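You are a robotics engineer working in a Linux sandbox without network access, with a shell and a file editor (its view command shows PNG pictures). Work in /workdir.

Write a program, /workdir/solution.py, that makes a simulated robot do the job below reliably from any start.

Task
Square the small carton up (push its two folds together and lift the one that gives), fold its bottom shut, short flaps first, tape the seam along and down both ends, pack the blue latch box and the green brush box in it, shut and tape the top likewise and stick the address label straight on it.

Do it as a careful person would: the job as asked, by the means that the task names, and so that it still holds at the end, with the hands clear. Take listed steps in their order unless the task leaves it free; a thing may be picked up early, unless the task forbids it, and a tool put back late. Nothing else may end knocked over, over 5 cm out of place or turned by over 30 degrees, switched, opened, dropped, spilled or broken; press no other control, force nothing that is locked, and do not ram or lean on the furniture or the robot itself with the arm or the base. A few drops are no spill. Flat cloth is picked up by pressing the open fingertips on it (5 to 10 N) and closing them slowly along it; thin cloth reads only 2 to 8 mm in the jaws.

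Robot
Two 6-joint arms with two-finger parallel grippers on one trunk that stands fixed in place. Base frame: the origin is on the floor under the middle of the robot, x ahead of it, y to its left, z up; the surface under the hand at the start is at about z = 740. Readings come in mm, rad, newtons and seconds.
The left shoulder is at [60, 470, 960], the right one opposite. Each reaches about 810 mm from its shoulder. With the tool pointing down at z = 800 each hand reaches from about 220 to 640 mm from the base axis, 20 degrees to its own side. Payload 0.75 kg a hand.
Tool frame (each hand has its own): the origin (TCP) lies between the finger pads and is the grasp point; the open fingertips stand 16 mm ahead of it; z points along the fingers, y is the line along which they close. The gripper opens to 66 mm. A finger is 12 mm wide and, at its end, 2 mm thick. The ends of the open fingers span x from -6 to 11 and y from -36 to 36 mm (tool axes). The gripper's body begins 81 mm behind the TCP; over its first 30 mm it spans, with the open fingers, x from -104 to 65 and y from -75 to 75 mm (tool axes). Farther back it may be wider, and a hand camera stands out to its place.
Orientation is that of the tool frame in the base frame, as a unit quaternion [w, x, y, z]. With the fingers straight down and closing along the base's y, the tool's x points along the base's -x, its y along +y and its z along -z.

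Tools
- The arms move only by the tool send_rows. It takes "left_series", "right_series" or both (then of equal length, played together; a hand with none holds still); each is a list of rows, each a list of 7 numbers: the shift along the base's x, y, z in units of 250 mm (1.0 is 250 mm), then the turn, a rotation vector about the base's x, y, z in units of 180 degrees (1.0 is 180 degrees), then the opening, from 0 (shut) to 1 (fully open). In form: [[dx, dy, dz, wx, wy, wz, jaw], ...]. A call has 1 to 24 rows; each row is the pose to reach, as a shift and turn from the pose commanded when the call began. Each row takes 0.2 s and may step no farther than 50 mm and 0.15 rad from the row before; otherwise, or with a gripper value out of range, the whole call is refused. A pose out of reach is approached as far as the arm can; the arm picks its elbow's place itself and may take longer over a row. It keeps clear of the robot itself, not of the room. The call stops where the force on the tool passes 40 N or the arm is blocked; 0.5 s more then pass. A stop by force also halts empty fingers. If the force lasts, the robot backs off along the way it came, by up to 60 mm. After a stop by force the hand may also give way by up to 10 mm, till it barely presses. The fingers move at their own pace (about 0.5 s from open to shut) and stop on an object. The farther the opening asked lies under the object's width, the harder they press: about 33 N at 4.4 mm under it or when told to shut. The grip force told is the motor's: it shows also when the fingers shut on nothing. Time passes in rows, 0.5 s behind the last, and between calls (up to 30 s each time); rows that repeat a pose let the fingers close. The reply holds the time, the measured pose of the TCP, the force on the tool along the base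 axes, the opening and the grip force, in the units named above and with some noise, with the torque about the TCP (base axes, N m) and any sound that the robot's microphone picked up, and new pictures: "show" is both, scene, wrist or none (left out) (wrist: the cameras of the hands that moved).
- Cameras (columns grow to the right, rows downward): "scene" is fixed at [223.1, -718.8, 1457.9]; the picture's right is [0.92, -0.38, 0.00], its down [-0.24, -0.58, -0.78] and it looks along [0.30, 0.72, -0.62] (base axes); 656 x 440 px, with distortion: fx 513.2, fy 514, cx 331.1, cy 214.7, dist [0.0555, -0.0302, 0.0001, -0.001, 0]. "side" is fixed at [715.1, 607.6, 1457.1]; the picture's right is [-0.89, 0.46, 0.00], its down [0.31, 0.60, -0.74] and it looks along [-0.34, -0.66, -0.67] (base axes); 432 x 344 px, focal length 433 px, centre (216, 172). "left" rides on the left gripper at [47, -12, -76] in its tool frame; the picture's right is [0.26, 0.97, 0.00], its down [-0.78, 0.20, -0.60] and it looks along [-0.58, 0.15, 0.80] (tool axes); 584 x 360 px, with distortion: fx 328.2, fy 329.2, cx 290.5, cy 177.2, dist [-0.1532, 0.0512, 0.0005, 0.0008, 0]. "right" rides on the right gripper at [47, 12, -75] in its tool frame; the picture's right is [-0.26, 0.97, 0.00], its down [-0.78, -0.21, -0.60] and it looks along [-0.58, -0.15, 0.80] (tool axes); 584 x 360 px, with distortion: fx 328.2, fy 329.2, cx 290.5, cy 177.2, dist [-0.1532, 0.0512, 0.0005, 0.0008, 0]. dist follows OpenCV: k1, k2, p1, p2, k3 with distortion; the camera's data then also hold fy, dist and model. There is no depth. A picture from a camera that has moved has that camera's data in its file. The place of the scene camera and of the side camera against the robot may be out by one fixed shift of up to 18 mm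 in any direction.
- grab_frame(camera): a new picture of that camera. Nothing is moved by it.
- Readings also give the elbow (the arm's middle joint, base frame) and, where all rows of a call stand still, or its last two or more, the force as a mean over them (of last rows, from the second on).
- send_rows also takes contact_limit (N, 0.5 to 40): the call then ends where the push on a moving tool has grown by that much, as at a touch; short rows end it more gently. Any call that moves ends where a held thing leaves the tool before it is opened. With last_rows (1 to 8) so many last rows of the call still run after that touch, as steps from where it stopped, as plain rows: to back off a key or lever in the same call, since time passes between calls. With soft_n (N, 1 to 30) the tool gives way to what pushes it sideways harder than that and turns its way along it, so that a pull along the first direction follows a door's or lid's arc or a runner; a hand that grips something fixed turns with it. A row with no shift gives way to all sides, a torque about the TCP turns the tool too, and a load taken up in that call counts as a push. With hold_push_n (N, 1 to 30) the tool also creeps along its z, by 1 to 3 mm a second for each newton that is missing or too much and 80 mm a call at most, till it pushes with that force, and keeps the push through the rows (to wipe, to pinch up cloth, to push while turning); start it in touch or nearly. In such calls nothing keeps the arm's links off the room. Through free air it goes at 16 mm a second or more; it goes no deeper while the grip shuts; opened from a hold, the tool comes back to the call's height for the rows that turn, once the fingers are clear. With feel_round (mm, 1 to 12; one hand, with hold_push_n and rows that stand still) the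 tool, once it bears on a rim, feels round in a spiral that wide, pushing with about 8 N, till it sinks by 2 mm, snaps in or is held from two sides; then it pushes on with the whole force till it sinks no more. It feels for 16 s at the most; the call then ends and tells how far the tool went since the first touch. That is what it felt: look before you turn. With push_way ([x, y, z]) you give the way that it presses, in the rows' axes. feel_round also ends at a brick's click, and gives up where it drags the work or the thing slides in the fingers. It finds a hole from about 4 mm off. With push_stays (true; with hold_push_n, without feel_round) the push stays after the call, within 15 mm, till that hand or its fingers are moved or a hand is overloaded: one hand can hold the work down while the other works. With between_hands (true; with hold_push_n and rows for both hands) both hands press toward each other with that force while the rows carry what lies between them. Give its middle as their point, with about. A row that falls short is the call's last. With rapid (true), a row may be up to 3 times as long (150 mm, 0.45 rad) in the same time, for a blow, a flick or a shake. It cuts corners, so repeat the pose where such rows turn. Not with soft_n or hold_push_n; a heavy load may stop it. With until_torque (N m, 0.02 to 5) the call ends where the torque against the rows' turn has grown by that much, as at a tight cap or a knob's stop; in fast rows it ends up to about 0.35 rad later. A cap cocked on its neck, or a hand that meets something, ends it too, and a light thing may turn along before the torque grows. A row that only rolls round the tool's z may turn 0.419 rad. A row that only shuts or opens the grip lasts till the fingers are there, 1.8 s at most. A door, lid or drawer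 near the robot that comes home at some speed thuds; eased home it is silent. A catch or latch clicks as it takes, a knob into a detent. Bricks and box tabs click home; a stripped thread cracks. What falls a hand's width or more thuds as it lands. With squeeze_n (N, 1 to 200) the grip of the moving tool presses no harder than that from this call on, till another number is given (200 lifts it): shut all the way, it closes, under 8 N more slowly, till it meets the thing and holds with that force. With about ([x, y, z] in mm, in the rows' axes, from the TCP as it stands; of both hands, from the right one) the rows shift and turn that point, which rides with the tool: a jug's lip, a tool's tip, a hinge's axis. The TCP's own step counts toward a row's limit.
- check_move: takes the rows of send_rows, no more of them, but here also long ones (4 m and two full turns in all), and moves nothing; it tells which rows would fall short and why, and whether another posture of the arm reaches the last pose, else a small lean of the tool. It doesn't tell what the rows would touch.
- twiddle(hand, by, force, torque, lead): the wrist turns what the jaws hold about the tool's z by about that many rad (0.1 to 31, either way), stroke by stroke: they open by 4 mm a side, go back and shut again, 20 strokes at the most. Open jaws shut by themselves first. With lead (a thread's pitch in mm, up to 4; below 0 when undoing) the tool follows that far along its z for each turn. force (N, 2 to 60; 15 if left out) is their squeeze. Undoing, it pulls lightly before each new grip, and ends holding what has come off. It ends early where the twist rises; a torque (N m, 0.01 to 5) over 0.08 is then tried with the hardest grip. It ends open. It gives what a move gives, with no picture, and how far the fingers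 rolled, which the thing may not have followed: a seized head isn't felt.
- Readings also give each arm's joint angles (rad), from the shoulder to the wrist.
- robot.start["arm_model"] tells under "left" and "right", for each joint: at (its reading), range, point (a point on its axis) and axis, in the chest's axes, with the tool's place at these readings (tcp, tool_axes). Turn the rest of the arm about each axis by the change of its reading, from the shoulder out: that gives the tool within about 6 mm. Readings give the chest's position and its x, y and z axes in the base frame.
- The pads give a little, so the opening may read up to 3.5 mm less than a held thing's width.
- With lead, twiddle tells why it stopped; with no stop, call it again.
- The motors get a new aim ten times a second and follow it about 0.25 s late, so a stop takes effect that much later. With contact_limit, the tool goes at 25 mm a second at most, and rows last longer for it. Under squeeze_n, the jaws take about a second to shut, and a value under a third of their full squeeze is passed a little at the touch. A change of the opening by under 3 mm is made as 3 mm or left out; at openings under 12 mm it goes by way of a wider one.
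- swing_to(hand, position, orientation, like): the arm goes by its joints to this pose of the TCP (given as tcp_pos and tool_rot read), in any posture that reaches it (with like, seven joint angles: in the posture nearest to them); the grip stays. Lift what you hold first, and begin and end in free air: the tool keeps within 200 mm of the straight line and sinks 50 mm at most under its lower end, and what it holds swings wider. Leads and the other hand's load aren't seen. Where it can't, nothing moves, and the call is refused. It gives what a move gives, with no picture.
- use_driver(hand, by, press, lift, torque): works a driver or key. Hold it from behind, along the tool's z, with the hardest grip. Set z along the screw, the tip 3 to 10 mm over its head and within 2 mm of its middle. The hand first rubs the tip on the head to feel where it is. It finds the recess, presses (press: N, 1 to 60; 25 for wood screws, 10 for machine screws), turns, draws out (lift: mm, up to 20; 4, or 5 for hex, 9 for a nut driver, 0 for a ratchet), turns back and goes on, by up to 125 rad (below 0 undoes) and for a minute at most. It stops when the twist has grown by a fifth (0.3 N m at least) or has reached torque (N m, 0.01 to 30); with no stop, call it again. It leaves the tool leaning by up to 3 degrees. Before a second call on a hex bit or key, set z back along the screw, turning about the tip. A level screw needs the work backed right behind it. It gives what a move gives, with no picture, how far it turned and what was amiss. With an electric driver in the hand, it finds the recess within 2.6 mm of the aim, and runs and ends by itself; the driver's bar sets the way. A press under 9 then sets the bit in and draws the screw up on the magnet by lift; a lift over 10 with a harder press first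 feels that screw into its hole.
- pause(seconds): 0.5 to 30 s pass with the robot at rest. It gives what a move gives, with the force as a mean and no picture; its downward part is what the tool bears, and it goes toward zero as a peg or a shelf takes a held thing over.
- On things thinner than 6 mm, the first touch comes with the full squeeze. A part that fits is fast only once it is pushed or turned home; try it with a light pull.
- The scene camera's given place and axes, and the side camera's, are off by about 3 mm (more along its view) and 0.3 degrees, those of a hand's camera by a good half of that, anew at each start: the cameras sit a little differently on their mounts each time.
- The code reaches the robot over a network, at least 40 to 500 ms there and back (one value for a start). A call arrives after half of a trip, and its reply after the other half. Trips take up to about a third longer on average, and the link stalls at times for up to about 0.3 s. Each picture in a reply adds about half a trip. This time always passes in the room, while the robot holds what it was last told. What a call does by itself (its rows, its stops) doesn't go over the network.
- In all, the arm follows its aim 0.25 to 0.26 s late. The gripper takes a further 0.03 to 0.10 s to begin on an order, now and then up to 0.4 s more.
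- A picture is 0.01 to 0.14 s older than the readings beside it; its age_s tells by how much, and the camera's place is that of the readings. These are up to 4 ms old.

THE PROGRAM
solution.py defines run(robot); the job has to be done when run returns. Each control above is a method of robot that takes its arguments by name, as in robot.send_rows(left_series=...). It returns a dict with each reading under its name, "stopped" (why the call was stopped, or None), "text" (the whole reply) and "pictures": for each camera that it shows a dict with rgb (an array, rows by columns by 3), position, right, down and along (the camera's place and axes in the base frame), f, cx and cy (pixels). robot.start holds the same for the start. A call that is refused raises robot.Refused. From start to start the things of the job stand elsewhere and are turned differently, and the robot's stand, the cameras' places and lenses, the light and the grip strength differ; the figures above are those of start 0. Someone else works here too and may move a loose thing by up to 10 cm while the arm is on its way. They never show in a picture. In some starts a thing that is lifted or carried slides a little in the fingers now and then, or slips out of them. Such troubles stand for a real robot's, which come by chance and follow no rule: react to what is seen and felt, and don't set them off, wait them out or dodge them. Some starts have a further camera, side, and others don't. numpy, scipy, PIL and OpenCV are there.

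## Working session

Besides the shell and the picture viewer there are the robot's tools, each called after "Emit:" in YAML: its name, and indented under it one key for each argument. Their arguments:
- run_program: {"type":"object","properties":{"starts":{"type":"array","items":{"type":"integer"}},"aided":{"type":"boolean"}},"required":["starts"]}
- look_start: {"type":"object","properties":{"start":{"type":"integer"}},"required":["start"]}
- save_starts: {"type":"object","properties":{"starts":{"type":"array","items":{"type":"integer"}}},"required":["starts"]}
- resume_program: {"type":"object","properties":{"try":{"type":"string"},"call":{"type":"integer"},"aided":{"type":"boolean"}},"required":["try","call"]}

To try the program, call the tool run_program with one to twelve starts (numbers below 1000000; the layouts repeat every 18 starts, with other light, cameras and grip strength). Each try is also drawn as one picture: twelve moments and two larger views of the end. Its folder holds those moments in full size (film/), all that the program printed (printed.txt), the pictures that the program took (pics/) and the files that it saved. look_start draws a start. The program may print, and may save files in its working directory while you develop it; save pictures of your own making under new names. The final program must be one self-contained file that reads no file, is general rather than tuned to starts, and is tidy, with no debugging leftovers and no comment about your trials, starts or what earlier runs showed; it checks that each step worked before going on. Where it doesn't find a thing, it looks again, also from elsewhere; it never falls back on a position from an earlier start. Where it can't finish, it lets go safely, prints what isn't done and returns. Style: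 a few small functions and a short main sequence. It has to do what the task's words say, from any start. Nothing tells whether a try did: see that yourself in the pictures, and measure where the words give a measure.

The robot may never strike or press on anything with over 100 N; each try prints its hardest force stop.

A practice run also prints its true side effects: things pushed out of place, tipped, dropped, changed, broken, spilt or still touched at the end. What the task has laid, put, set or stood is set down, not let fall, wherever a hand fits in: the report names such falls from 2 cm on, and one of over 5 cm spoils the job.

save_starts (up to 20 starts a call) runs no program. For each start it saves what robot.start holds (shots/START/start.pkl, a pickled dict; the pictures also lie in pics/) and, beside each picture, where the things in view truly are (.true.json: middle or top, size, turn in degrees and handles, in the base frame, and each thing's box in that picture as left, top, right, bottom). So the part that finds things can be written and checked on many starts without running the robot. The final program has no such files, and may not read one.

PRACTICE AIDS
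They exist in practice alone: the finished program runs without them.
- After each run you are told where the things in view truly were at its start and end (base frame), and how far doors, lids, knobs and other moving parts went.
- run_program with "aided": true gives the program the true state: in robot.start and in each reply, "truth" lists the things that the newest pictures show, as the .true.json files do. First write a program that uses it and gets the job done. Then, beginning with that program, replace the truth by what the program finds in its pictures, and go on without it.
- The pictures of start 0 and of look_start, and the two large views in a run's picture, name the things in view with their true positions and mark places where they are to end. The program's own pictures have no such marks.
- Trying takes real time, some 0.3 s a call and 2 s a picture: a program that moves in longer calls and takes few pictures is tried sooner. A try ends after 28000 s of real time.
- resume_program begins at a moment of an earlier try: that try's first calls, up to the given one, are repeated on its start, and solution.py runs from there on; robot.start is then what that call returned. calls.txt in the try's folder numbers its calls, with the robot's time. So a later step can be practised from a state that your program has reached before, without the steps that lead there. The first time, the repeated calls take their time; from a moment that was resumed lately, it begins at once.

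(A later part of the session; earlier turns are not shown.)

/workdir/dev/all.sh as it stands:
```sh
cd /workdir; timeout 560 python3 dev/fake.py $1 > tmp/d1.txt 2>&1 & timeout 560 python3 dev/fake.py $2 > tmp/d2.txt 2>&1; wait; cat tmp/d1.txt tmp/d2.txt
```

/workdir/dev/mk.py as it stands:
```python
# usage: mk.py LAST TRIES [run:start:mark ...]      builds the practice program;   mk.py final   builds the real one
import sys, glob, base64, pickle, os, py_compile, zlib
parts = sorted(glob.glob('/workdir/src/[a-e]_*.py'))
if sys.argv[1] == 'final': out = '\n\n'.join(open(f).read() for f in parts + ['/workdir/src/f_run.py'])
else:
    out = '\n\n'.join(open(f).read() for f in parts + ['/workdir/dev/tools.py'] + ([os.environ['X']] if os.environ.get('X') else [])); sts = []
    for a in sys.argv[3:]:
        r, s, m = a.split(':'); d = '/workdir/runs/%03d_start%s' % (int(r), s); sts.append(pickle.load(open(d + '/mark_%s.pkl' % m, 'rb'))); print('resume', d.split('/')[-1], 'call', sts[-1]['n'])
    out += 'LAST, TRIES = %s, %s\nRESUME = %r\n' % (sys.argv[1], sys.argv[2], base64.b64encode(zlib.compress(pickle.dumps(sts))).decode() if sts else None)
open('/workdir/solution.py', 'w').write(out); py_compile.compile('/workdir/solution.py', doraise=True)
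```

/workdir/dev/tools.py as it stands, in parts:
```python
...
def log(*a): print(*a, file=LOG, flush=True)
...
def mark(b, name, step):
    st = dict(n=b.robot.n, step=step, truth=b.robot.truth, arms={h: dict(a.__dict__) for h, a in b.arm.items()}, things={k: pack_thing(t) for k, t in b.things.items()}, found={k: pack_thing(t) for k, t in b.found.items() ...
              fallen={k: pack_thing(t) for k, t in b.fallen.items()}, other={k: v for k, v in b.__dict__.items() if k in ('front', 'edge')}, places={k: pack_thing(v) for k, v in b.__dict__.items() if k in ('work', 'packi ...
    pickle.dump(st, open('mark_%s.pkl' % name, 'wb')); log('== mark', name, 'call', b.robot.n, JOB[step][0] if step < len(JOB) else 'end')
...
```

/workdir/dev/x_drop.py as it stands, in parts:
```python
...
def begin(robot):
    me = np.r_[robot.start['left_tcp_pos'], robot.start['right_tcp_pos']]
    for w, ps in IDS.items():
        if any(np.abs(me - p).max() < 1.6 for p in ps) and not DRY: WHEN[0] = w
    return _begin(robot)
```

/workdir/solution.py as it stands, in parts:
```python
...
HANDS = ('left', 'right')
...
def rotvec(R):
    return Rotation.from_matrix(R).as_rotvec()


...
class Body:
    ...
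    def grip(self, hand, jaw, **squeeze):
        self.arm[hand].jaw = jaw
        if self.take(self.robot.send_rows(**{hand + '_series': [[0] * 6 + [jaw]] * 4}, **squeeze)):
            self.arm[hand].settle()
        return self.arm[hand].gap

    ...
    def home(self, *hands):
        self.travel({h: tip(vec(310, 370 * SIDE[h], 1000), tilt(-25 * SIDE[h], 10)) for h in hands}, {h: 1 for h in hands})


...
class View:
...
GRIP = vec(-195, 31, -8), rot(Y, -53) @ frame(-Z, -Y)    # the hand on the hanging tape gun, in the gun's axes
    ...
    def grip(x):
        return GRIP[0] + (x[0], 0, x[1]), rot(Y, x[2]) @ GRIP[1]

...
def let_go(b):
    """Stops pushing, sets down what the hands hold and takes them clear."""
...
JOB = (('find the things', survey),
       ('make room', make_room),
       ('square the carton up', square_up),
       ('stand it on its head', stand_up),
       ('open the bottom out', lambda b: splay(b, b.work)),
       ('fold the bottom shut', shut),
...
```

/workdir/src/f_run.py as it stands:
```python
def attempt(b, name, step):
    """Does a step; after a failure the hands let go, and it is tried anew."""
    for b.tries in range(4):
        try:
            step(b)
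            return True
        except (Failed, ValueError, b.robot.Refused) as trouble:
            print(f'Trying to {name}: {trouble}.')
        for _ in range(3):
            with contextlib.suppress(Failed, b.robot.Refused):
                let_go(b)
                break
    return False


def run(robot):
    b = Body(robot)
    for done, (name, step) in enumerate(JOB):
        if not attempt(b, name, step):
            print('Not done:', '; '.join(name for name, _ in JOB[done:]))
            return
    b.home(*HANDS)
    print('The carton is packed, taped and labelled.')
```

View /workdir/tmp/a.png

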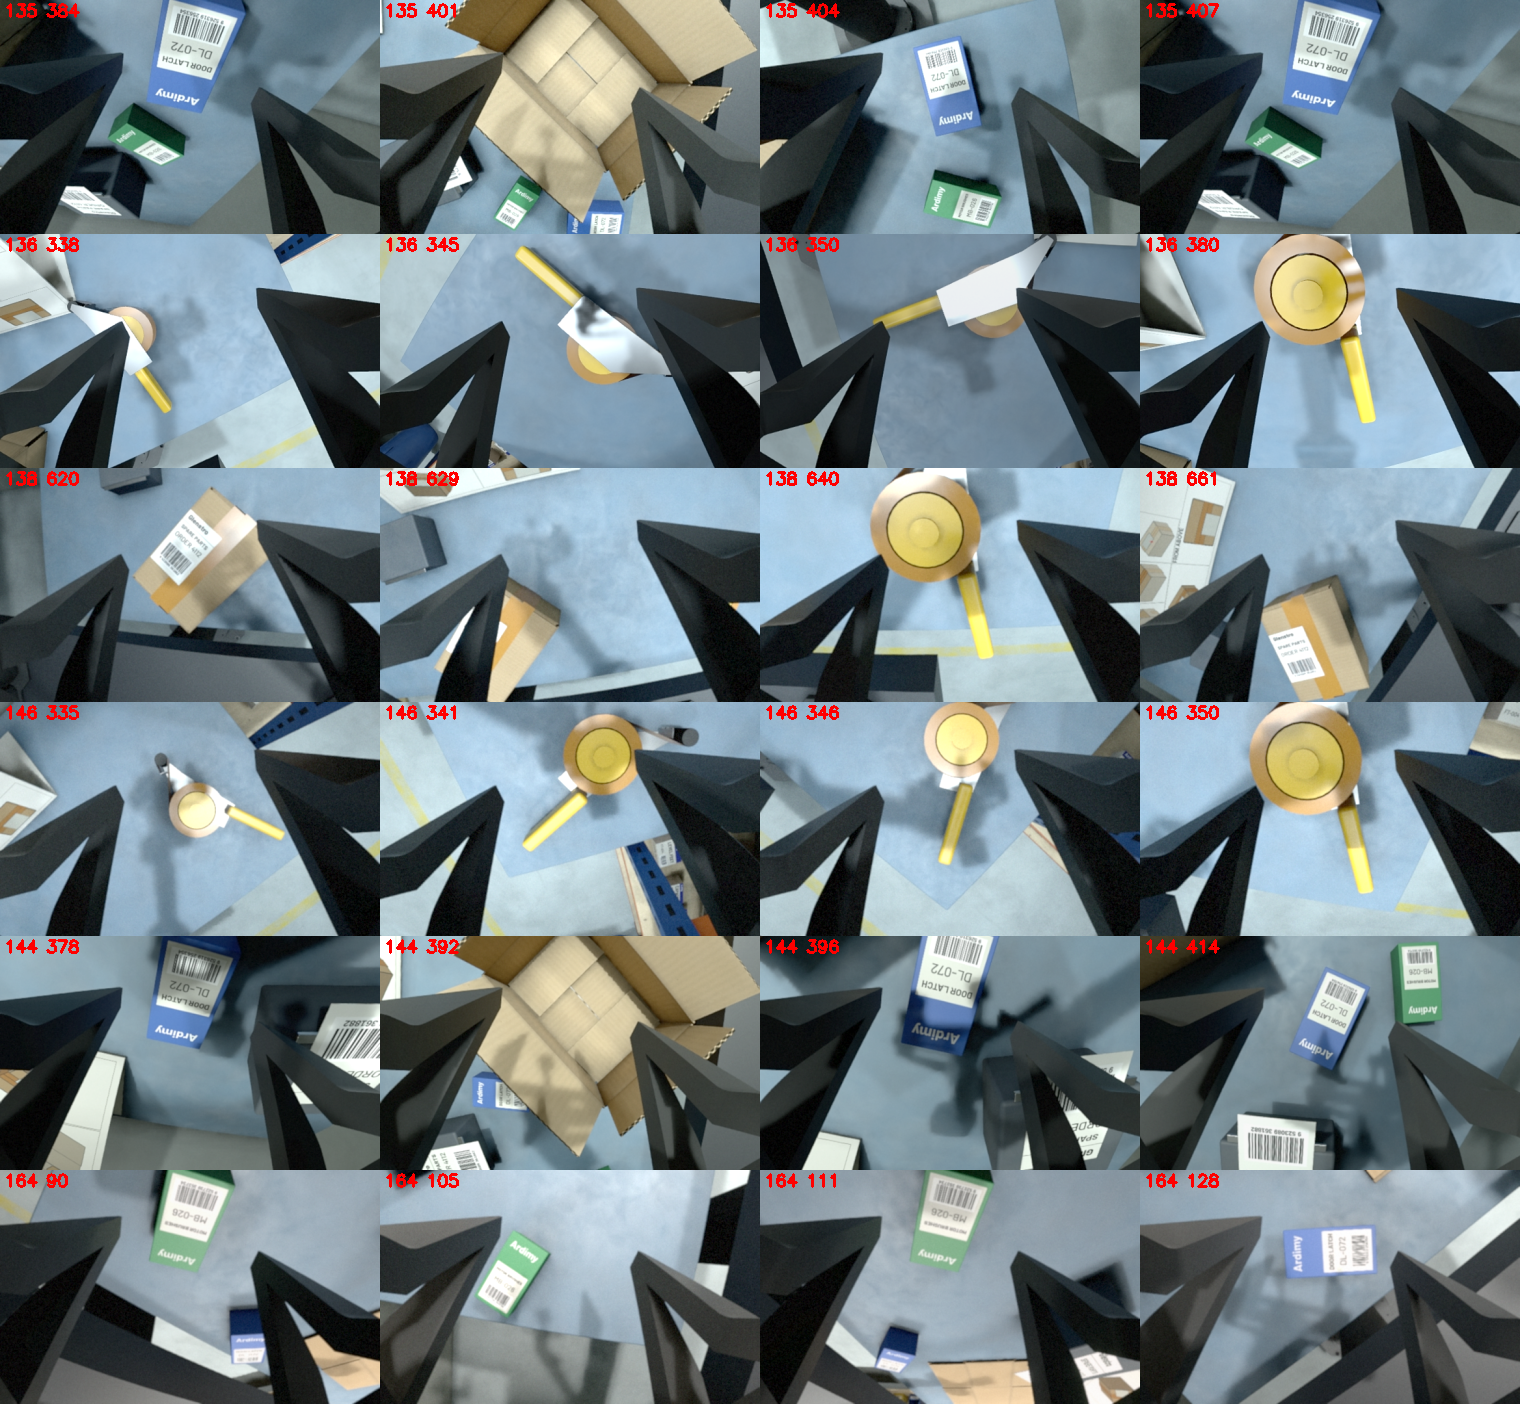

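```bash
cd /workdir; sed -n 286,366p solution.py; cat > dev/x_thin.py <<'E'
_hold_gun = hold_gun
def hold_gun(b, grip):
    _hold_gun(b, grip)
    if grip is not GRIP and not DRY: log('   GAUGE tcp', grip[0], 'rot', -np.degrees(rotvec(grip[1] @ GRIP[1].T)))
def run(robot):
    b, first = begin(robot)
    try:
        for i in range(first, len(JOB)):
            if i > first: mark(b, str(i), i)
            if DRY: robot.tag = str(i)
            for b.tries in range(4):
                try: JOB[i][1](b); break
                except (Failed, ValueError, b.robot.Refused) as e:
                    log('FAILED', JOB[i][0], ':', e); print('FAILED', JOB[i][0], ':', e)
                    for _ in range(3):
                        try: let_go(b); break
                        except (Failed, b.robot.Refused) as e: log('LET GO FAILED', e)
                    if b.tries == 3: print('NOT DONE'); return
        b.home(*HANDS); mark(b, str(i + 1), i + 1); log('DONE'); print('DONE')
    except Exception:
        log(traceback.format_exc()); print(traceback.format_exc())
        if DRY: raise
E
cmp solution.py tmp/final_v1.py && X=dev/x_thin.py python3 dev/mk.py 15 4 && bash dev/all.sh 1 2 | tail -20
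```

```text
    def __init__(self, robot):
        self.robot, self.heard = robot, ''
        self.arm = {h: Arm(h, robot.start) for h in HANDS}
        self.left, self.right = self.arm['left'], self.arm['right']
        self.things, self.found, self.fallen = {'plinth': PLINTH}, {}, {}

    def take(self, reply):
        self.heard += reply['text'].partition('heard')[2].partition('\n')[0]
        for arm in self.arm.values():
            arm.read(reply)
        return reply['stopped']

    def wait(self, seconds):
        self.take(self.robot.pause(seconds=seconds))

    def grip(self, hand, jaw, **squeeze):
        self.arm[hand].jaw = jaw
        if self.take(self.robot.send_rows(**{hand + '_series': [[0] * 6 + [jaw]] * 4}, **squeeze)):
            self.arm[hand].settle()
        return self.arm[hand].gap

    def take_up(self, hand, name):
        """A thing passes from among the obstacles into a hand."""
        arm = self.arm[hand]
        arm.holds, arm.origin = name, arm.goal
        arm.load = (self.things.pop(name).points(3) - arm.origin[0]) @ arm.origin[1]

    def lose(self, arm):
        """Notes where a thing that has slipped out belongs, and where to look for it."""
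        name, thing = arm.holds, self.found[arm.holds]
        self.fallen.setdefault(name, thing)
        self.found[name] = thing.to((*arm.where(arm.point)[:2], thing.heading))
        arm.drop()
        raise Lost(f'the {name} has slipped out of the {arm.hand} hand')

    def release(self, hand, jaw):
        self.arm[hand].drop()
        self.grip(hand, jaw)

    def send(self, joints, jaws, push):
        """Runs the arms through lists of joint angles, one a row. False if the robot stopped them."""
        arms = [self.arm[h] for h in joints]
        poses = {a: [a.told] + a.commands(joints[a.hand], push[a.hand]) for a in arms}
        rows = {a: [] for a in arms}
        for i in range(1, len(poses[arms[0]])):
            n = max(steps(p[i - 1], p[i], 48, 0.145) for p in poses.values())
            for a in arms:
                rows[a] += [blend(poses[a][i - 1], poses[a][i], k / n) for k in range(1, n + 1)]
        count = len(rows[arms[0]])
        opening = {a: np.interp(range(count), [-1, count - 4], [a.jaw, jaws[a.hand]]) for a in arms}
        for chunk in np.array_split(np.arange(count), math.ceil(count / 24)):
            series = {a.hand + '_series': [[*(rows[a][i][0] - a.told[0]) / 250, *rotvec(rows[a][i][1] @ a.told[1].T) / math.pi,
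                                            opening[a][i]] for i in chunk] for a in arms}
            stopped = self.take(self.robot.send_rows(**{k: np.array(v).tolist() for k, v in series.items()}))
            for a in arms:
                a.told, a.jaw = rows[a][chunk[-1]], float(opening[a][chunk[-1]])
                if stopped:
                    a.settle()
            for a in arms:
                if a.holds and f'({a.hand} hand): the held thing left' in (stopped or ''):
                    self.lose(a)
            if stopped:
                return False
        for a in arms:
            a.aim = joints[a.hand][-1]
        return True

    def play(self, joints, jaws=None, push=None):
        """As send, but no joint goes too fast, and after a stop the arms go on more slowly."""
        jaws = {h: self.arm[h].jaw for h in joints} | (jaws or {})
        push = {h: self.arm[h].push for h in joints} | (push or {})
        path = np.hstack([np.array(q) for q in joints.values()])
        for pace in (0.12, 0.04, 0.02):
            here = np.hstack([self.arm[h].aim for h in joints])
            path = paced([here, *path], pace)
            if self.send(dict(zip(joints, np.hsplit(path, len(joints)))), jaws, push):
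                return
            here = np.hstack([self.arm[h].aim for h in joints])
            path = path[np.abs(path - here).sum(axis=1).argmin():]
        raise Failed('an arm is blocked')
DONE
1 1213 s, 404 calls W [ 390. -105.  137.] P [340. -55.] 2:raise_fold1460:ltable=0 2:raise_fold1462:ltable=1 6:take_gun1684:rq6=1 6:take_gun1685:rq6=1 6:take_gun1687:rq6=1 6:take_gun1688:rq6=1 6:take_gun1689:rq6=1 6:take_gun1694:rq6=1 6:take_gun1695:rq6=1 6:gauge_gun1712:rq6=1 6:put_back1727:rq6=1 6:put_back1728:rq6=1 6:put_back1730:rq6=1 6:put_back1731:rq6=1 6:put_back1733:rq6=1 13:take_gun1684:rq6=1 13:take_gun1685:rq6=1 13:take_gun1687:rq6=1 13:take_gun1688:rq6=1 13:take_gun1689:rq6=1 13:take_gun1694:rq6=1 13:take_gun1695:rq6=1 13:gauge_gun1712:rq6=0 13:put_back1727:rq6=1 13:put_back1728:rq6=1 13:put_back1730:rq6=1 13:put_back1731:rq6=1 13:put_back1733:rq6=1 14:peel_label1926:l feeder=29
DONE
2 1243 s, 408 calls W [ 320. -115.  144.] P [320. -55.] 3:stand_up1521:rplinth=2 8:turn_over1880:lq4=1 8:turn_over1880:lq6=1 13:hold_down1759:lplinth=2 14:peel_label1926:r feeder=29
```

Emit:
run_program:
  starts: [145,180,182,183,184,187,189,190,192,200,205,210]
  aided: true

```text
start 145: the program ran to its end; ended at 349 s after 136 calls; force stops 18, the hardest at 62 N; side effects: none; picture: runs/064_start145/film.png
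truly, at the start (base frame, mm): small carton middle [438.0, -84.0, 742.0], turned -119.0 degrees; blue latch box middle [360.0, 152.0, 760.0], turned 55.0 degrees; small carton inside top [399.0, -62.0, 818.0], turned -119.0 degrees; green brush box middle [539.0, 93.0, 756.0], turned 82.0 degrees; address label middle [484.0, 229.0, 815.0], turned -72.0 degrees; small carton back wall middle [366.0, -215.0, 751.0], turned to 178.0 degrees (shut 90.0, open 0.0); small carton back bottom flap middle [288.0, -172.0, 751.0], turned to 0.0 degrees (shut 90.0, open 0.0); small carton back top flap middle [444.0, -258.0, 751.0], turned to 0.0 degrees (shut 90.0, open 0.0); small carton right bottom flap middle [275.0, -205.0, 744.0], turned to -0.0 degrees (shut 90.0, open 0.0); label feeder middle [509.0, 237.0, 777.0], turned -72.0 degrees; small carton left wall middle [455.0, -53.0, 748.0], turned to 2.0 degrees (shut 90.0, open 0.0); small carton front bottom flap middle [361.0, -41.0, 742.0], turned to 0.0 degrees (shut 90.0, open 0.0); small carton front top flap middle [516.0, -127.0, 742.0], turned to 0.0 degrees (shut 90.0, open 0.0); small carton left bottom flap middle [381.0, -12.0, 748.0], turned to 0.0 degrees (shut 90.0, open 0.0); small carton left top flap middle [530.0, -94.0, 748.0], turned to 0.0 degrees (shut 90.0, open 0.0); carton leaflet middle [750.0, -131.0, 873.0], turned -86.0 degrees
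truly, at the end (base frame, mm): small carton middle [438.0, -84.0, 742.0], turned -119.0 degrees; blue latch box middle [424.0, 149.0, 760.0], turned 47.0 degrees; small carton inside top [399.0, -62.0, 818.0], turned -119.0 degrees; green brush box middle [539.0, 93.0, 756.0], turned 82.0 degrees; address label middle [485.0, 228.0, 815.0], turned -71.0 degrees; small carton right wall middle [349.0, -246.0, 744.0], turned to 2.0 degrees (shut 90.0, open 0.0); small carton right top flap middle [423.0, -287.0, 744.0], turned to -0.0 degrees (shut 90.0, open 0.0); small carton back wall middle [366.0, -215.0, 751.0], turned to 178.0 degrees (shut 90.0, open 0.0); small carton back top flap middle [444.0, -258.0, 751.0], turned to 0.0 degrees (shut 90.0, open 0.0); small carton right bottom flap middle [275.0, -205.0, 744.0], turned to -0.0 degrees (shut 90.0, open 0.0); yellow tape gun middle [457.0, -512.0, 769.0], turned -6.0 degrees; small carton back bottom flap middle [288.0, -172.0, 751.0], turned to 0.0 degrees (shut 90.0, open 0.0); label feeder middle [510.0, 236.0, 777.0], turned -71.0 degrees; small carton front top flap middle [516.0, -127.0, 742.0], turned to 0.0 degrees (shut 90.0, open 0.0); small carton front bottom flap middle [361.0, -41.0, 742.0], turned to 0.0 degrees (shut 90.0, open 0.0); small carton left wall middle [455.0, -53.0, 748.0], turned to 2.0 degrees (shut 90.0, open 0.0)
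truly, parts that move: small carton back wall turns from 90 (shut) to 0 (open) degrees: 178 at the start, 178 to 178 on the way, 178 at the end; small carton back bottom flap turns from 90 (shut) to 0 (open) degrees: 0 at the start, 0 to 0 on the way, 0 at the end; small carton back top flap turns from 90 (shut) to 0 (open) degrees: 0 at the start, 0 to 0 on the way, 0 at the end; small carton right bottom flap turns from 90 (shut) to 0 (open) degrees: -0 at the start, -0 to -0 on the way, -0 at the end; small carton left wall turns from 90 (shut) to 0 (open) degrees: 2 at the start, 2 to 2 on the way, 2 at the end; small carton front bottom flap turns from 90 (shut) to 0 (open) degrees: 0 at the start, 0 to 0 on the way, 0 at the end; small carton front top flap turns from 90 (shut) to 0 (open) degrees: 0 at the start, 0 to 0 on the way, 0 at the end; small carton left bottom flap turns from 90 (shut) to 0 (open) degrees: 0 at the start, 0 to 0 on the way, 0 at the end
FAILED make room : the blue box is not in the fingers
FAILED make room : an arm is blocked
FAILED make room : an arm is blocked
FAILED make room : an arm is blocked
NOT DONE

start 180: the program ran to its end; ended at 1426 s after 531 calls; force stops 0; side effects: none; picture: runs/064_start180/film.png
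truly, at the start (base frame, mm): blue latch box middle [537.0, 101.0, 760.0], turned -81.0 degrees; small carton inside top [242.0, 14.0, 818.0], turned -87.0 degrees; green brush box middle [317.0, 254.0, 756.0], turned -62.0 degrees; address label middle [548.0, 232.0, 815.0], turned -72.0 degrees; label feeder middle [573.0, 240.0, 777.0], turned -72.0 degrees; small carton back wall middle [295.0, -134.0, 751.0], turned to 178.0 degrees (shut 90.0, open 0.0); small carton left wall middle [285.0, 51.0, 748.0], turned to 2.0 degrees (shut 90.0, open 0.0); small carton back bottom flap middle [207.0, -139.0, 751.0], turned to 0.0 degrees (shut 90.0, open 0.0); small carton front bottom flap middle [198.0, 11.0, 742.0], turned to 0.0 degrees (shut 90.0, open 0.0); small carton left bottom flap middle [200.0, 46.0, 748.0], turned to 0.0 degrees (shut 90.0, open 0.0); small carton back top flap middle [384.0, -129.0, 751.0], turned to 0.0 degrees (shut 90.0, open 0.0); small carton front top flap middle [375.0, 21.0, 742.0], turned to 0.0 degrees (shut 90.0, open 0.0); small carton left top flap middle [370.0, 56.0, 748.0], turned to 0.0 degrees (shut 90.0, open 0.0); small carton right wall middle [297.0, -169.0, 744.0], turned to 2.0 degrees (shut 90.0, open 0.0); small carton right bottom flap middle [212.0, -173.0, 744.0], turned to -0.0 degrees (shut 90.0, open 0.0); small carton right top flap middle [382.0, -164.0, 744.0], turned to -0.0 degrees (shut 90.0, open 0.0)
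truly, at the end (base frame, mm): small carton middle [344.0, -154.0, 793.0], turned 133.0 degrees; blue latch box middle [421.0, -74.0, 767.0], turned -138.0 degrees; small carton inside top [400.0, -101.0, 748.0], turned 133.0 degrees; address label middle [426.0, -74.0, 845.0], turned -136.0 degrees; yellow tape gun middle [423.0, -470.0, 769.0], turned 34.0 degrees; small carton front top flap middle [372.0, -127.0, 843.0], turned to 90.1 degrees (shut 90.0, open 0.0); small carton left top flap middle [448.0, -153.0, 835.0], turned to 96.8 degrees (shut 90.0, open 0.0); small carton left wall middle [475.0, -180.0, 792.0], turned to 87.8 degrees (shut 90.0, open 0.0); small carton back top flap middle [424.0, -70.0, 843.0], turned to 90.4 degrees (shut 90.0, open 0.0); small carton front bottom flap middle [372.0, -127.0, 742.0], turned to 89.9 degrees (shut 90.0, open 0.0); small carton left bottom flap middle [447.0, -153.0, 746.0], turned to 89.7 degrees (shut 90.0, open 0.0); small carton right top flap middle [348.0, -44.0, 837.0], turned to 93.7 degrees (shut 90.0, open 0.0); label feeder middle [573.0, 240.0, 777.0], turned -72.0 degrees; small carton right wall middle [321.0, -17.0, 792.0], turned to 87.8 degrees (shut 90.0, open 0.0); small carton back wall middle [452.0, -44.0, 792.0], turned to 92.2 degrees (shut 90.0, open 0.0); small carton back bottom flap middle [424.0, -70.0, 742.0], turned to 89.9 degrees (shut 90.0, open 0.0)
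truly, parts that move: small carton back wall turns from 90 (shut) to 0 (open) degrees: 178 at the start, 45 to 178 on the way, 92.2 at the end; small carton left wall turns from 90 (shut) to 0 (open) degrees: 2 at the start, 2 to 135 on the way, 87.8 at the end; small carton back bottom flap turns from 90 (shut) to 0 (open) degrees: 0 at the start, -68 to 90.5 on the way, 89.9 at the end; small carton front bottom flap turns from 90 (shut) to 0 (open) degrees: 0 at the start, -66 to 90.5 on the way, 89.9 at the end; small carton left bottom flap turns from 90 (shut) to 0 (open) degrees: 0 at the start, 0 to 166.5 on the way, 89.7 at the end; small carton back top flap turns from 90 (shut) to 0 (open) degrees: 0 at the start, -66.4 to 90.4 on the way, 90.4 at the end; small carton front top flap turns from 90 (shut) to 0 (open) degrees: 0 at the start, -67.9 to 90.5 on the way, 90.1 at the end; small carton left top flap turns from 90 (shut) to 0 (open) degrees: 0 at the start, 0 to 166.8 on the way, 96.8 at the end
DONE

start 182: the program ran to its end; ended at 1532 s after 565 calls; force stops 0; side effects: none; picture: runs/064_start182/film.png
truly, at the start (base frame, mm): small carton middle [437.0, -281.0, 742.0], turned -90.0 degrees; blue latch box middle [279.0, -82.0, 760.0], turned -36.0 degrees; small carton inside top [393.0, -281.0, 818.0], turned -90.0 degrees; green brush box middle [351.0, 115.0, 756.0], turned 119.0 degrees; address label middle [537.0, -43.0, 815.0], turned -59.0 degrees; small carton front bottom flap middle [349.0, -281.0, 742.0], turned to 0.0 degrees (shut 90.0, open 0.0); small carton back bottom flap middle [349.0, -431.0, 751.0], turned to 0.0 degrees (shut 90.0, open 0.0); small carton left bottom flap middle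 [352.0, -246.0, 748.0], turned to 0.0 degrees (shut 90.0, open 0.0); small carton right bottom flap middle [353.0, -466.0, 744.0], turned to -0.0 degrees (shut 90.0, open 0.0); small carton back wall middle [438.0, -431.0, 751.0], turned to 178.0 degrees (shut 90.0, open 0.0); small carton left wall middle [437.0, -246.0, 748.0], turned to 2.0 degrees (shut 90.0, open 0.0); small carton right wall middle [438.0, -466.0, 744.0], turned to 2.0 degrees (shut 90.0, open 0.0); small carton front top flap middle [526.0, -280.0, 742.0], turned to 0.0 degrees (shut 90.0, open 0.0); small carton left top flap middle [522.0, -245.0, 748.0], turned to 0.0 degrees (shut 90.0, open 0.0); small carton back top flap middle [527.0, -430.0, 751.0], turned to 0.0 degrees (shut 90.0, open 0.0); small carton right top flap middle [523.0, -465.0, 744.0], turned to -0.0 degrees (shut 90.0, open 0.0)
truly, at the end (base frame, mm): small carton middle [287.0, 15.0, 792.0], turned 143.0 degrees; blue latch box middle [348.0, 109.0, 767.0], turned 51.0 degrees; small carton inside top [334.0, 76.0, 748.0], turned 143.0 degrees; green brush box middle [303.0, 55.0, 762.0], turned -128.0 degrees; address label middle [302.0, 56.0, 845.0], turned 53.0 degrees; small carton right top flap middle [274.0, 124.0, 837.0], turned to 93.0 degrees (shut 90.0, open 0.0); small carton back top flap middle [352.0, 110.0, 843.0], turned to 90.0 degrees (shut 90.0, open 0.0); small carton right wall middle [243.0, 146.0, 792.0], turned to 87.5 degrees (shut 90.0, open 0.0); small carton back wall middle [376.0, 141.0, 792.0], turned to 92.5 degrees (shut 90.0, open 0.0); small carton front top flap middle [310.0, 45.0, 843.0], turned to 90.4 degrees (shut 90.0, open 0.0); small carton back bottom flap middle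 [352.0, 110.0, 742.0], turned to 90.0 degrees (shut 90.0, open 0.0); small carton left top flap middle [389.0, 32.0, 836.0], turned to 94.8 degrees (shut 90.0, open 0.0); small carton front bottom flap middle [310.0, 45.0, 742.0], turned to 90.0 degrees (shut 90.0, open 0.0); small carton left wall middle [420.0, 10.0, 792.0], turned to 87.5 degrees (shut 90.0, open 0.0); small carton left bottom flap middle [389.0, 32.0, 745.0], turned to 89.7 degrees (shut 90.0, open 0.0)
truly, parts that move: small carton front bottom flap turns from 90 (shut) to 0 (open) degrees: 0 at the start, -66.5 to 90.4 on the way, 90 at the end; small carton back bottom flap turns from 90 (shut) to 0 (open) degrees: 0 at the start, -67.9 to 90.4 on the way, 90 at the end; small carton left bottom flap turns from 90 (shut) to 0 (open) degrees: 0 at the start, 0 to 165 on the way, 89.7 at the end; small carton right bottom flap turns from 90 (shut) to 0 (open) degrees: -0 at the start, -4.8 to 162.6 on the way, 89.7 at the end; small carton back wall turns from 90 (shut) to 0 (open) degrees: 178 at the start, 45 to 178 on the way, 92.5 at the end; small carton left wall turns from 90 (shut) to 0 (open) degrees: 2 at the start, 2 to 135 on the way, 87.5 at the end; small carton right wall turns from 90 (shut) to 0 (open) degrees: 2 at the start, 2 to 135 on the way, 87.5 at the end; small carton front top flap turns from 90 (shut) to 0 (open) degrees: 0 at the start, -67.4 to 90.4 on the way, 90.4 at the end
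solution.py:2028: RuntimeWarning: Mean of empty slice.
  R = Rotation.align_vectors(P - P.mean(0), A - A.mean(0))[0].as_matrix()
  ret = ret.dtype.type(ret / rcount)
DONE

start 183: the program ran to its end; ended at 1374 s after 520 calls; force stops 0; side effects: none; picture: runs/064_start183/film.png
truly, at the start (base frame, mm): small carton middle [392.0, -154.0, 742.0], turned -72.0 degrees; blue latch box middle [308.0, 186.0, 760.0], turned 28.0 degrees; small carton inside top [350.0, -168.0, 818.0], turned -72.0 degrees; green brush box middle [289.0, 360.0, 756.0], turned -15.0 degrees; address label middle [469.0, 244.0, 815.0], turned -83.0 degrees; small carton left wall middle [381.0, -121.0, 748.0], turned to 2.0 degrees (shut 90.0, open 0.0); small carton left bottom flap middle [301.0, -147.0, 748.0], turned to 0.0 degrees (shut 90.0, open 0.0); small carton front bottom flap middle [308.0, -182.0, 742.0], turned to 0.0 degrees (shut 90.0, open 0.0); small carton left top flap middle [462.0, -94.0, 748.0], turned to 0.0 degrees (shut 90.0, open 0.0); small carton front top flap middle [477.0, -126.0, 742.0], turned to 0.0 degrees (shut 90.0, open 0.0); small carton back wall middle [440.0, -296.0, 751.0], turned to 178.0 degrees (shut 90.0, open 0.0); small carton back bottom flap middle [355.0, -324.0, 751.0], turned to 0.0 degrees (shut 90.0, open 0.0); label feeder middle [495.0, 247.0, 777.0], turned -83.0 degrees; small carton back top flap middle [524.0, -268.0, 751.0], turned to 0.0 degrees (shut 90.0, open 0.0); carton leaflet middle [703.0, -119.0, 873.0], turned -95.0 degrees
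truly, at the end (base frame, mm): small carton middle [316.0, -160.0, 793.0], turned 135.0 degrees; blue latch box middle [390.0, -77.0, 767.0], turned 45.0 degrees; small carton inside top [370.0, -106.0, 748.0], turned 135.0 degrees; green brush box middle [341.0, -127.0, 763.0], turned 45.0 degrees; address label middle [395.0, -79.0, 845.0], turned -134.0 degrees; small carton front top flap middle [343.0, -133.0, 843.0], turned to 90.1 degrees (shut 90.0, open 0.0); small carton left top flap middle [419.0, -157.0, 836.0], turned to 94.8 degrees (shut 90.0, open 0.0); small carton left wall middle [447.0, -183.0, 792.0], turned to 87.7 degrees (shut 90.0, open 0.0); label feeder middle [495.0, 246.0, 777.0], turned -83.0 degrees; yellow tape gun middle [471.0, -504.0, 769.0], turned 3.0 degrees; small carton back top flap middle [393.0, -74.0, 843.0], turned to 90.3 degrees (shut 90.0, open 0.0); small carton left bottom flap middle [419.0, -157.0, 746.0], turned to 89.7 degrees (shut 90.0, open 0.0); small carton front bottom flap middle [343.0, -133.0, 742.0], turned to 89.9 degrees (shut 90.0, open 0.0); small carton right top flap middle [317.0, -51.0, 837.0], turned to 93.1 degrees (shut 90.0, open 0.0); small carton back wall middle [420.0, -47.0, 792.0], turned to 92.3 degrees (shut 90.0, open 0.0); small carton back bottom flap middle [393.0, -74.0, 742.0], turned to 89.9 degrees (shut 90.0, open 0.0)
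truly, parts that move: small carton left wall turns from 90 (shut) to 0 (open) degrees: 2 at the start, 2 to 135 on the way, 87.7 at the end; small carton left bottom flap turns from 90 (shut) to 0 (open) degrees: 0 at the start, 0 to 165.1 on the way, 89.7 at the end; small carton front bottom flap turns from 90 (shut) to 0 (open) degrees: 0 at the start, -66.4 to 90.5 on the way, 89.9 at the end; small carton left top flap turns from 90 (shut) to 0 (open) degrees: 0 at the start, 0 to 163.2 on the way, 94.8 at the end; small carton front top flap turns from 90 (shut) to 0 (open) degrees: 0 at the start, -69.1 to 90.5 on the way, 90.1 at the end; small carton back wall turns from 90 (shut) to 0 (open) degrees: 178 at the start, 45 to 178 on the way, 92.3 at the end; small carton back bottom flap turns from 90 (shut) to 0 (open) degrees: 0 at the start, -68.7 to 90.5 on the way, 89.9 at the end; small carton back top flap turns from 90 (shut) to 0 (open) degrees: 0 at the start, -67 to 90.4 on the way, 90.3 at the end
DONE

start 184: the program ran to its end; ended at 1589 s after 590 calls; force stops 0; side effects: none; picture: runs/064_start184/film.png
truly, at the start (base frame, mm): small carton middle [553.0, -235.0, 742.0], turned -115.0 degrees; blue latch box middle [407.0, -3.0, 760.0], turned 99.0 degrees; small carton inside top [512.0, -216.0, 818.0], turned -115.0 degrees; green brush box middle [372.0, 112.0, 756.0], turned 62.0 degrees; address label middle [562.0, 137.0, 815.0], turned -95.0 degrees; small carton back bottom flap middle [409.0, -334.0, 751.0], turned to 0.0 degrees (shut 90.0, open 0.0); small carton right bottom flap middle [398.0, -367.0, 744.0], turned to -0.0 degrees (shut 90.0, open 0.0); small carton front bottom flap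 middle [472.0, -198.0, 742.0], turned to 0.0 degrees (shut 90.0, open 0.0); small carton left bottom flap middle [490.0, -167.0, 748.0], turned to 0.0 degrees (shut 90.0, open 0.0); small carton back wall middle [490.0, -371.0, 751.0], turned to 178.0 degrees (shut 90.0, open 0.0); small carton right wall middle [475.0, -403.0, 744.0], turned to 2.0 degrees (shut 90.0, open 0.0); small carton left wall middle [567.0, -203.0, 748.0], turned to 2.0 degrees (shut 90.0, open 0.0); small carton back top flap middle [570.0, -408.0, 751.0], turned to 0.0 degrees (shut 90.0, open 0.0); small carton right top flap middle [552.0, -439.0, 744.0], turned to -0.0 degrees (shut 90.0, open 0.0); small carton front top flap middle [633.0, -272.0, 742.0], turned to 0.0 degrees (shut 90.0, open 0.0); small carton left top flap middle [644.0, -239.0, 748.0], turned to 0.0 degrees (shut 90.0, open 0.0)
truly, at the end (base frame, mm): small carton middle [343.0, -153.0, 793.0], turned 136.0 degrees; blue latch box middle [411.0, -71.0, 767.0], turned 47.0 degrees; small carton inside top [396.0, -98.0, 748.0], turned 136.0 degrees; green brush box middle [367.0, -120.0, 763.0], turned -134.0 degrees; address label middle [420.0, -72.0, 845.0], turned -134.0 degrees; small carton front top flap middle [370.0, -125.0, 843.0], turned to 90.2 degrees (shut 90.0, open 0.0); small carton left top flap middle [447.0, -148.0, 836.0], turned to 95.4 degrees (shut 90.0, open 0.0); small carton left wall middle [475.0, -174.0, 792.0], turned to 88.1 degrees (shut 90.0, open 0.0); small carton back top flap middle [420.0, -67.0, 843.0], turned to 90.5 degrees (shut 90.0, open 0.0); small carton front bottom flap middle [369.0, -126.0, 742.0], turned to 89.9 degrees (shut 90.0, open 0.0); small carton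 left bottom flap middle [447.0, -148.0, 746.0], turned to 89.7 degrees (shut 90.0, open 0.0); small carton back wall middle [446.0, -39.0, 792.0], turned to 91.9 degrees (shut 90.0, open 0.0); small carton back bottom flap middle [420.0, -67.0, 742.0], turned to 89.9 degrees (shut 90.0, open 0.0); yellow tape gun middle [532.0, -632.0, 769.0], turned 22.0 degrees; label feeder middle [588.0, 135.0, 777.0], turned -94.0 degrees
truly, parts that move: small carton back bottom flap turns from 90 (shut) to 0 (open) degrees: 0 at the start, -68.3 to 90.5 on the way, 89.9 at the end; small carton right bottom flap turns from 90 (shut) to 0 (open) degrees: -0 at the start, -4.6 to 163.6 on the way, 89.7 at the end; small carton front bottom flap turns from 90 (shut) to 0 (open) degrees: 0 at the start, -67.3 to 90.5 on the way, 89.9 at the end; small carton left bottom flap turns from 90 (shut) to 0 (open) degrees: 0 at the start, 0 to 165.3 on the way, 89.7 at the end; small carton back wall turns from 90 (shut) to 0 (open) degrees: 178 at the start, 45 to 178 on the way, 91.9 at the end; small carton right wall turns from 90 (shut) to 0 (open) degrees: 2 at the start, 2 to 135 on the way, 88.1 at the end; small carton left wall turns from 90 (shut) to 0 (open) degrees: 2 at the start, 2 to 135 on the way, 88.1 at the end; small carton back top flap turns from 90 (shut) to 0 (open) degrees: 0 at the start, -66.8 to 90.5 on the way, 90.5 at the end
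DONE

start 187: the program ran to its end; ended at 1575 s after 558 calls; force stops 0; side effects: none; picture: runs/064_start187/film.png
truly, at the start (base frame, mm): small carton middle [344.0, -228.0, 742.0], turned -85.0 degrees; blue latch box middle [321.0, -30.0, 760.0], turned 138.0 degrees; small carton inside top [300.0, -232.0, 818.0], turned -85.0 degrees; green brush box middle [317.0, 107.0, 756.0], turned 147.0 degrees; address label middle [446.0, 72.0, 815.0], turned -103.0 degrees; small carton back wall middle [356.0, -377.0, 751.0], turned to 178.0 degrees (shut 90.0, open 0.0); small carton back bottom flap middle [268.0, -385.0, 751.0], turned to 0.0 degrees (shut 90.0, open 0.0); small carton right wall middle [359.0, -413.0, 744.0], turned to 2.0 degrees (shut 90.0, open 0.0); small carton right bottom flap middle [274.0, -419.0, 744.0], turned to -0.0 degrees (shut 90.0, open 0.0); small carton back top flap middle [445.0, -370.0, 751.0], turned to 0.0 degrees (shut 90.0, open 0.0); small carton front bottom flap middle [256.0, -235.0, 742.0], turned to 0.0 degrees (shut 90.0, open 0.0); small carton left wall middle [341.0, -193.0, 748.0], turned to 2.0 degrees (shut 90.0, open 0.0); small carton left bottom flap middle [257.0, -200.0, 748.0], turned to 0.0 degrees (shut 90.0, open 0.0); small carton front top flap middle [433.0, -221.0, 742.0], turned to 0.0 degrees (shut 90.0, open 0.0); label feeder middle [472.0, 67.0, 777.0], turned -103.0 degrees; small carton left top flap middle [426.0, -186.0, 748.0], turned to 0.0 degrees (shut 90.0, open 0.0)
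truly, at the end (base frame, mm): small carton middle [290.0, -193.0, 793.0], turned 142.0 degrees; blue latch box middle [349.0, -100.0, 767.0], turned -129.0 degrees; small carton inside top [337.0, -133.0, 748.0], turned 142.0 degrees; address label middle [359.0, -103.0, 845.0], turned -128.0 degrees; small carton front top flap middle [313.0, -163.0, 843.0], turned to 90.2 degrees (shut 90.0, open 0.0); small carton left top flap middle [393.0, -178.0, 836.0], turned to 95.3 degrees (shut 90.0, open 0.0); small carton left wall middle [424.0, -201.0, 793.0], turned to 88.5 degrees (shut 90.0, open 0.0); small carton back top flap middle [358.0, -100.0, 843.0], turned to 90.5 degrees (shut 90.0, open 0.0); yellow tape gun middle [416.0, -570.0, 769.0], turned 27.0 degrees; small carton right top flap middle [278.0, -86.0, 837.0], turned to 93.0 degrees (shut 90.0, open 0.0); small carton left bottom flap middle [393.0, -178.0, 746.0], turned to 89.7 degrees (shut 90.0, open 0.0); small carton front bottom flap middle [313.0, -163.0, 742.0], turned to 89.9 degrees (shut 90.0, open 0.0); small carton back wall middle [382.0, -70.0, 792.0], turned to 91.5 degrees (shut 90.0, open 0.0); small carton right wall middle [248.0, -63.0, 793.0], turned to 88.5 degrees (shut 90.0, open 0.0); small carton back bottom flap middle [358.0, -100.0, 742.0], turned to 89.9 degrees (shut 90.0, open 0.0); label feeder middle [472.0, 66.0, 777.0], turned -103.0 degrees
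truly, parts that move: small carton back wall turns from 90 (shut) to 0 (open) degrees: 178 at the start, 45 to 178 on the way, 91.5 at the end; small carton back bottom flap turns from 90 (shut) to 0 (open) degrees: 0 at the start, -68.2 to 90.5 on the way, 89.9 at the end; small carton right wall turns from 90 (shut) to 0 (open) degrees: 2 at the start, 2 to 135 on the way, 88.5 at the end; small carton right bottom flap turns from 90 (shut) to 0 (open) degrees: -0 at the start, -4.8 to 159 on the way, 89.7 at the end; small carton back top flap turns from 90 (shut) to 0 (open) degrees: 0 at the start, -67.3 to 90.5 on the way, 90.5 at the end; small carton front bottom flap turns from 90 (shut) to 0 (open) degrees: 0 at the start, -67.2 to 90.6 on the way, 89.9 at the end; small carton left wall turns from 90 (shut) to 0 (open) degrees: 2 at the start, 2 to 135 on the way, 88.5 at the end; small carton left bottom flap turns from 90 (shut) to 0 (open) degrees: 0 at the start, 0 to 163.8 on the way, 89.7 at the end
FAILED pack the blue box : the blue box has slipped out of the left hand
solution.py:2028: UserWarning: Optimal rotation is not uniquely or poorly defined for the given sets of vectors.
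  R = Rotation.align_vectors(P - P.mean(0), A - A.mean(0))[0].as_matrix()
DONE

start 189: the program ran to its end; ended at 1400 s after 545 calls; force stops 0; side effects: none; picture: runs/064_start189/film.png
truly, at the start (base frame, mm): small carton middle [545.0, -159.0, 742.0], turned -91.0 degrees; blue latch box middle [340.0, -35.0, 760.0], turned -87.0 degrees; small carton inside top [500.0, -158.0, 818.0], turned -91.0 degrees; green brush box middle [430.0, 59.0, 756.0], turned 145.0 degrees; address label middle [579.0, 115.0, 815.0], turned -65.0 degrees; small carton back bottom flap middle [453.0, -307.0, 751.0], turned to 0.0 degrees (shut 90.0, open 0.0); small carton back wall middle [542.0, -309.0, 751.0], turned to 178.0 degrees (shut 90.0, open 0.0); small carton right bottom flap middle [456.0, -342.0, 744.0], turned to -0.0 degrees (shut 90.0, open 0.0); small carton front bottom flap middle [456.0, -157.0, 742.0], turned to 0.0 degrees (shut 90.0, open 0.0); small carton right wall middle [541.0, -344.0, 744.0], turned to 2.0 degrees (shut 90.0, open 0.0); small carton left bottom flap middle [461.0, -122.0, 748.0], turned to 0.0 degrees (shut 90.0, open 0.0); small carton left wall middle [546.0, -124.0, 748.0], turned to 2.0 degrees (shut 90.0, open 0.0); small carton back top flap middle [631.0, -311.0, 751.0], turned to 0.0 degrees (shut 90.0, open 0.0); small carton right top flap middle [626.0, -346.0, 744.0], turned to -0.0 degrees (shut 90.0, open 0.0); small carton front top flap middle [634.0, -161.0, 742.0], turned to 0.0 degrees (shut 90.0, open 0.0); small carton left top flap middle [630.0, -125.0, 748.0], turned to 0.0 degrees (shut 90.0, open 0.0)
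truly, at the end (base frame, mm): small carton middle [347.0, -152.0, 792.0], turned 135.0 degrees; blue latch box middle [421.0, -69.0, 767.0], turned -135.0 degrees; small carton inside top [402.0, -98.0, 748.0], turned 135.0 degrees; green brush box middle [371.0, -118.0, 763.0], turned -136.0 degrees; address label middle [428.0, -73.0, 846.0], turned -135.0 degrees; small carton front top flap middle [375.0, -125.0, 843.0], turned to 90.0 degrees (shut 90.0, open 0.0); small carton left top flap middle [451.0, -149.0, 839.0], turned to 90.6 degrees (shut 90.0, open 0.0); small carton left wall middle [479.0, -175.0, 792.0], turned to 87.8 degrees (shut 90.0, open 0.0); small carton back top flap middle [426.0, -67.0, 843.0], turned to 90.4 degrees (shut 90.0, open 0.0); small carton front bottom flap middle [375.0, -125.0, 742.0], turned to 90.0 degrees (shut 90.0, open 0.0); small carton left bottom flap middle [451.0, -149.0, 745.0], turned to 89.7 degrees (shut 90.0, open 0.0); small carton right top flap middle [349.0, -42.0, 837.0], turned to 92.9 degrees (shut 90.0, open 0.0); yellow tape gun middle [503.0, -564.0, 769.0], turned -7.0 degrees; small carton back bottom flap middle [426.0, -67.0, 742.0], turned to 90.0 degrees (shut 90.0, open 0.0); small carton back wall middle [453.0, -40.0, 792.0], turned to 92.2 degrees (shut 90.0, open 0.0); label feeder middle [603.0, 126.0, 777.0], turned -65.0 degrees
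truly, parts that move: small carton back bottom flap turns from 90 (shut) to 0 (open) degrees: 0 at the start, -68.3 to 90.4 on the way, 90 at the end; small carton back wall turns from 90 (shut) to 0 (open) degrees: 178 at the start, 45 to 178 on the way, 92.2 at the end; small carton right bottom flap turns from 90 (shut) to 0 (open) degrees: -0 at the start, -4.9 to 160.7 on the way, 89.7 at the end; small carton front bottom flap turns from 90 (shut) to 0 (open) degrees: 0 at the start, -66.1 to 90.5 on the way, 90 at the end; small carton right wall turns from 90 (shut) to 0 (open) degrees: 2 at the start, 2 to 135 on the way, 87.8 at the end; small carton left bottom flap turns from 90 (shut) to 0 (open) degrees: 0 at the start, 0 to 166.3 on the way, 89.7 at the end; small carton left wall turns from 90 (shut) to 0 (open) degrees: 2 at the start, 2 to 135 on the way, 87.8 at the end; small carton back top flap turns from 90 (shut) to 0 (open) degrees: 0 at the start, -67.5 to 90.4 on the way, 90.4 at the end
DONE

start 190: the program ran to its end; ended at 2049 s after 649 calls; force stops 0; side effects: none; picture: runs/064_start190/film.png
truly, at the start (base frame, mm): small carton middle [513.0, -249.0, 742.0], turned -102.0 degrees; blue latch box middle [389.0, -13.0, 760.0], turned -90.0 degrees; small carton inside top [469.0, -239.0, 818.0], turned -102.0 degrees; green brush box middle [334.0, 149.0, 756.0], turned -67.0 degrees; address label middle [535.0, 50.0, 815.0], turned -120.0 degrees; small carton back wall middle [481.0, -395.0, 751.0], turned to 178.0 degrees (shut 90.0, open 0.0); small carton back bottom flap middle [394.0, -376.0, 751.0], turned to 0.0 degrees (shut 90.0, open 0.0); small carton front bottom flap middle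 [426.0, -230.0, 742.0], turned to 0.0 degrees (shut 90.0, open 0.0); small carton back top flap middle [568.0, -414.0, 751.0], turned to 0.0 degrees (shut 90.0, open 0.0); small carton left wall middle [520.0, -214.0, 748.0], turned to 2.0 degrees (shut 90.0, open 0.0); small carton left bottom flap middle [437.0, -196.0, 748.0], turned to 0.0 degrees (shut 90.0, open 0.0); small carton front top flap middle [599.0, -267.0, 742.0], turned to 0.0 degrees (shut 90.0, open 0.0); small carton left top flap middle [603.0, -232.0, 748.0], turned to 0.0 degrees (shut 90.0, open 0.0); carton leaflet middle [767.0, -304.0, 873.0], turned -105.0 degrees; label feeder middle [558.0, 37.0, 777.0], turned -120.0 degrees; yellow tape gun middle [584.0, -654.0, 769.0], turned -11.0 degrees
truly, at the end (base frame, mm): small carton middle [338.0, -159.0, 793.0], turned 136.0 degrees; blue latch box middle [410.0, -74.0, 767.0], turned -135.0 degrees; small carton inside top [391.0, -103.0, 748.0], turned 136.0 degrees; green brush box middle [363.0, -126.0, 763.0], turned 46.0 degrees; address label middle [417.0, -79.0, 845.0], turned -133.0 degrees; small carton front top flap middle [365.0, -131.0, 843.0], turned to 90.1 degrees (shut 90.0, open 0.0); small carton left top flap middle [441.0, -153.0, 835.0], turned to 96.3 degrees (shut 90.0, open 0.0); small carton left wall middle [470.0, -179.0, 792.0], turned to 87.5 degrees (shut 90.0, open 0.0); small carton back top flap middle [414.0, -71.0, 843.0], turned to 90.4 degrees (shut 90.0, open 0.0); small carton front bottom flap middle [365.0, -131.0, 742.0], turned to 89.9 degrees (shut 90.0, open 0.0); small carton left bottom flap middle [441.0, -153.0, 746.0], turned to 89.7 degrees (shut 90.0, open 0.0); small carton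 right top flap middle [337.0, -49.0, 836.0], turned to 94.8 degrees (shut 90.0, open 0.0); small carton right wall middle [309.0, -23.0, 792.0], turned to 87.5 degrees (shut 90.0, open 0.0); small carton back wall middle [440.0, -44.0, 792.0], turned to 92.5 degrees (shut 90.0, open 0.0); small carton back bottom flap middle [413.0, -71.0, 742.0], turned to 89.9 degrees (shut 90.0, open 0.0)
truly, parts that move: small carton back wall turns from 90 (shut) to 0 (open) degrees: 178 at the start, 45 to 178 on the way, 92.5 at the end; small carton back bottom flap turns from 90 (shut) to 0 (open) degrees: 0 at the start, -68.3 to 90.4 on the way, 89.9 at the end; small carton front bottom flap turns from 90 (shut) to 0 (open) degrees: 0 at the start, -66.8 to 90.5 on the way, 89.9 at the end; small carton back top flap turns from 90 (shut) to 0 (open) degrees: 0 at the start, -67.5 to 90.4 on the way, 90.4 at the end; small carton left wall turns from 90 (shut) to 0 (open) degrees: 2 at the start, 2 to 135 on the way, 87.5 at the end; small carton left bottom flap turns from 90 (shut) to 0 (open) degrees: 0 at the start, 0 to 163.4 on the way, 89.7 at the end; small carton front top flap turns from 90 (shut) to 0 (open) degrees: 0 at the start, -68 to 90.5 on the way, 90.1 at the end; small carton left top flap turns from 90 (shut) to 0 (open) degrees: 0 at the start, 0 to 165.3 on the way, 96.3 at the end
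FAILED tape the top : the tape gun has slipped out of the right hand
solution.py:2028: UserWarning: Optimal rotation is not uniquely or poorly defined for the given sets of vectors.
  R = Rotation.align_vectors(P - P.mean(0), A - A.mean(0))[0].as_matrix()
DONE

start 192: the program ran to its end; ended at 1524 s after 577 calls; force stops 1, the hardest at 40 N; side effects: none; picture: runs/064_start192/film.png
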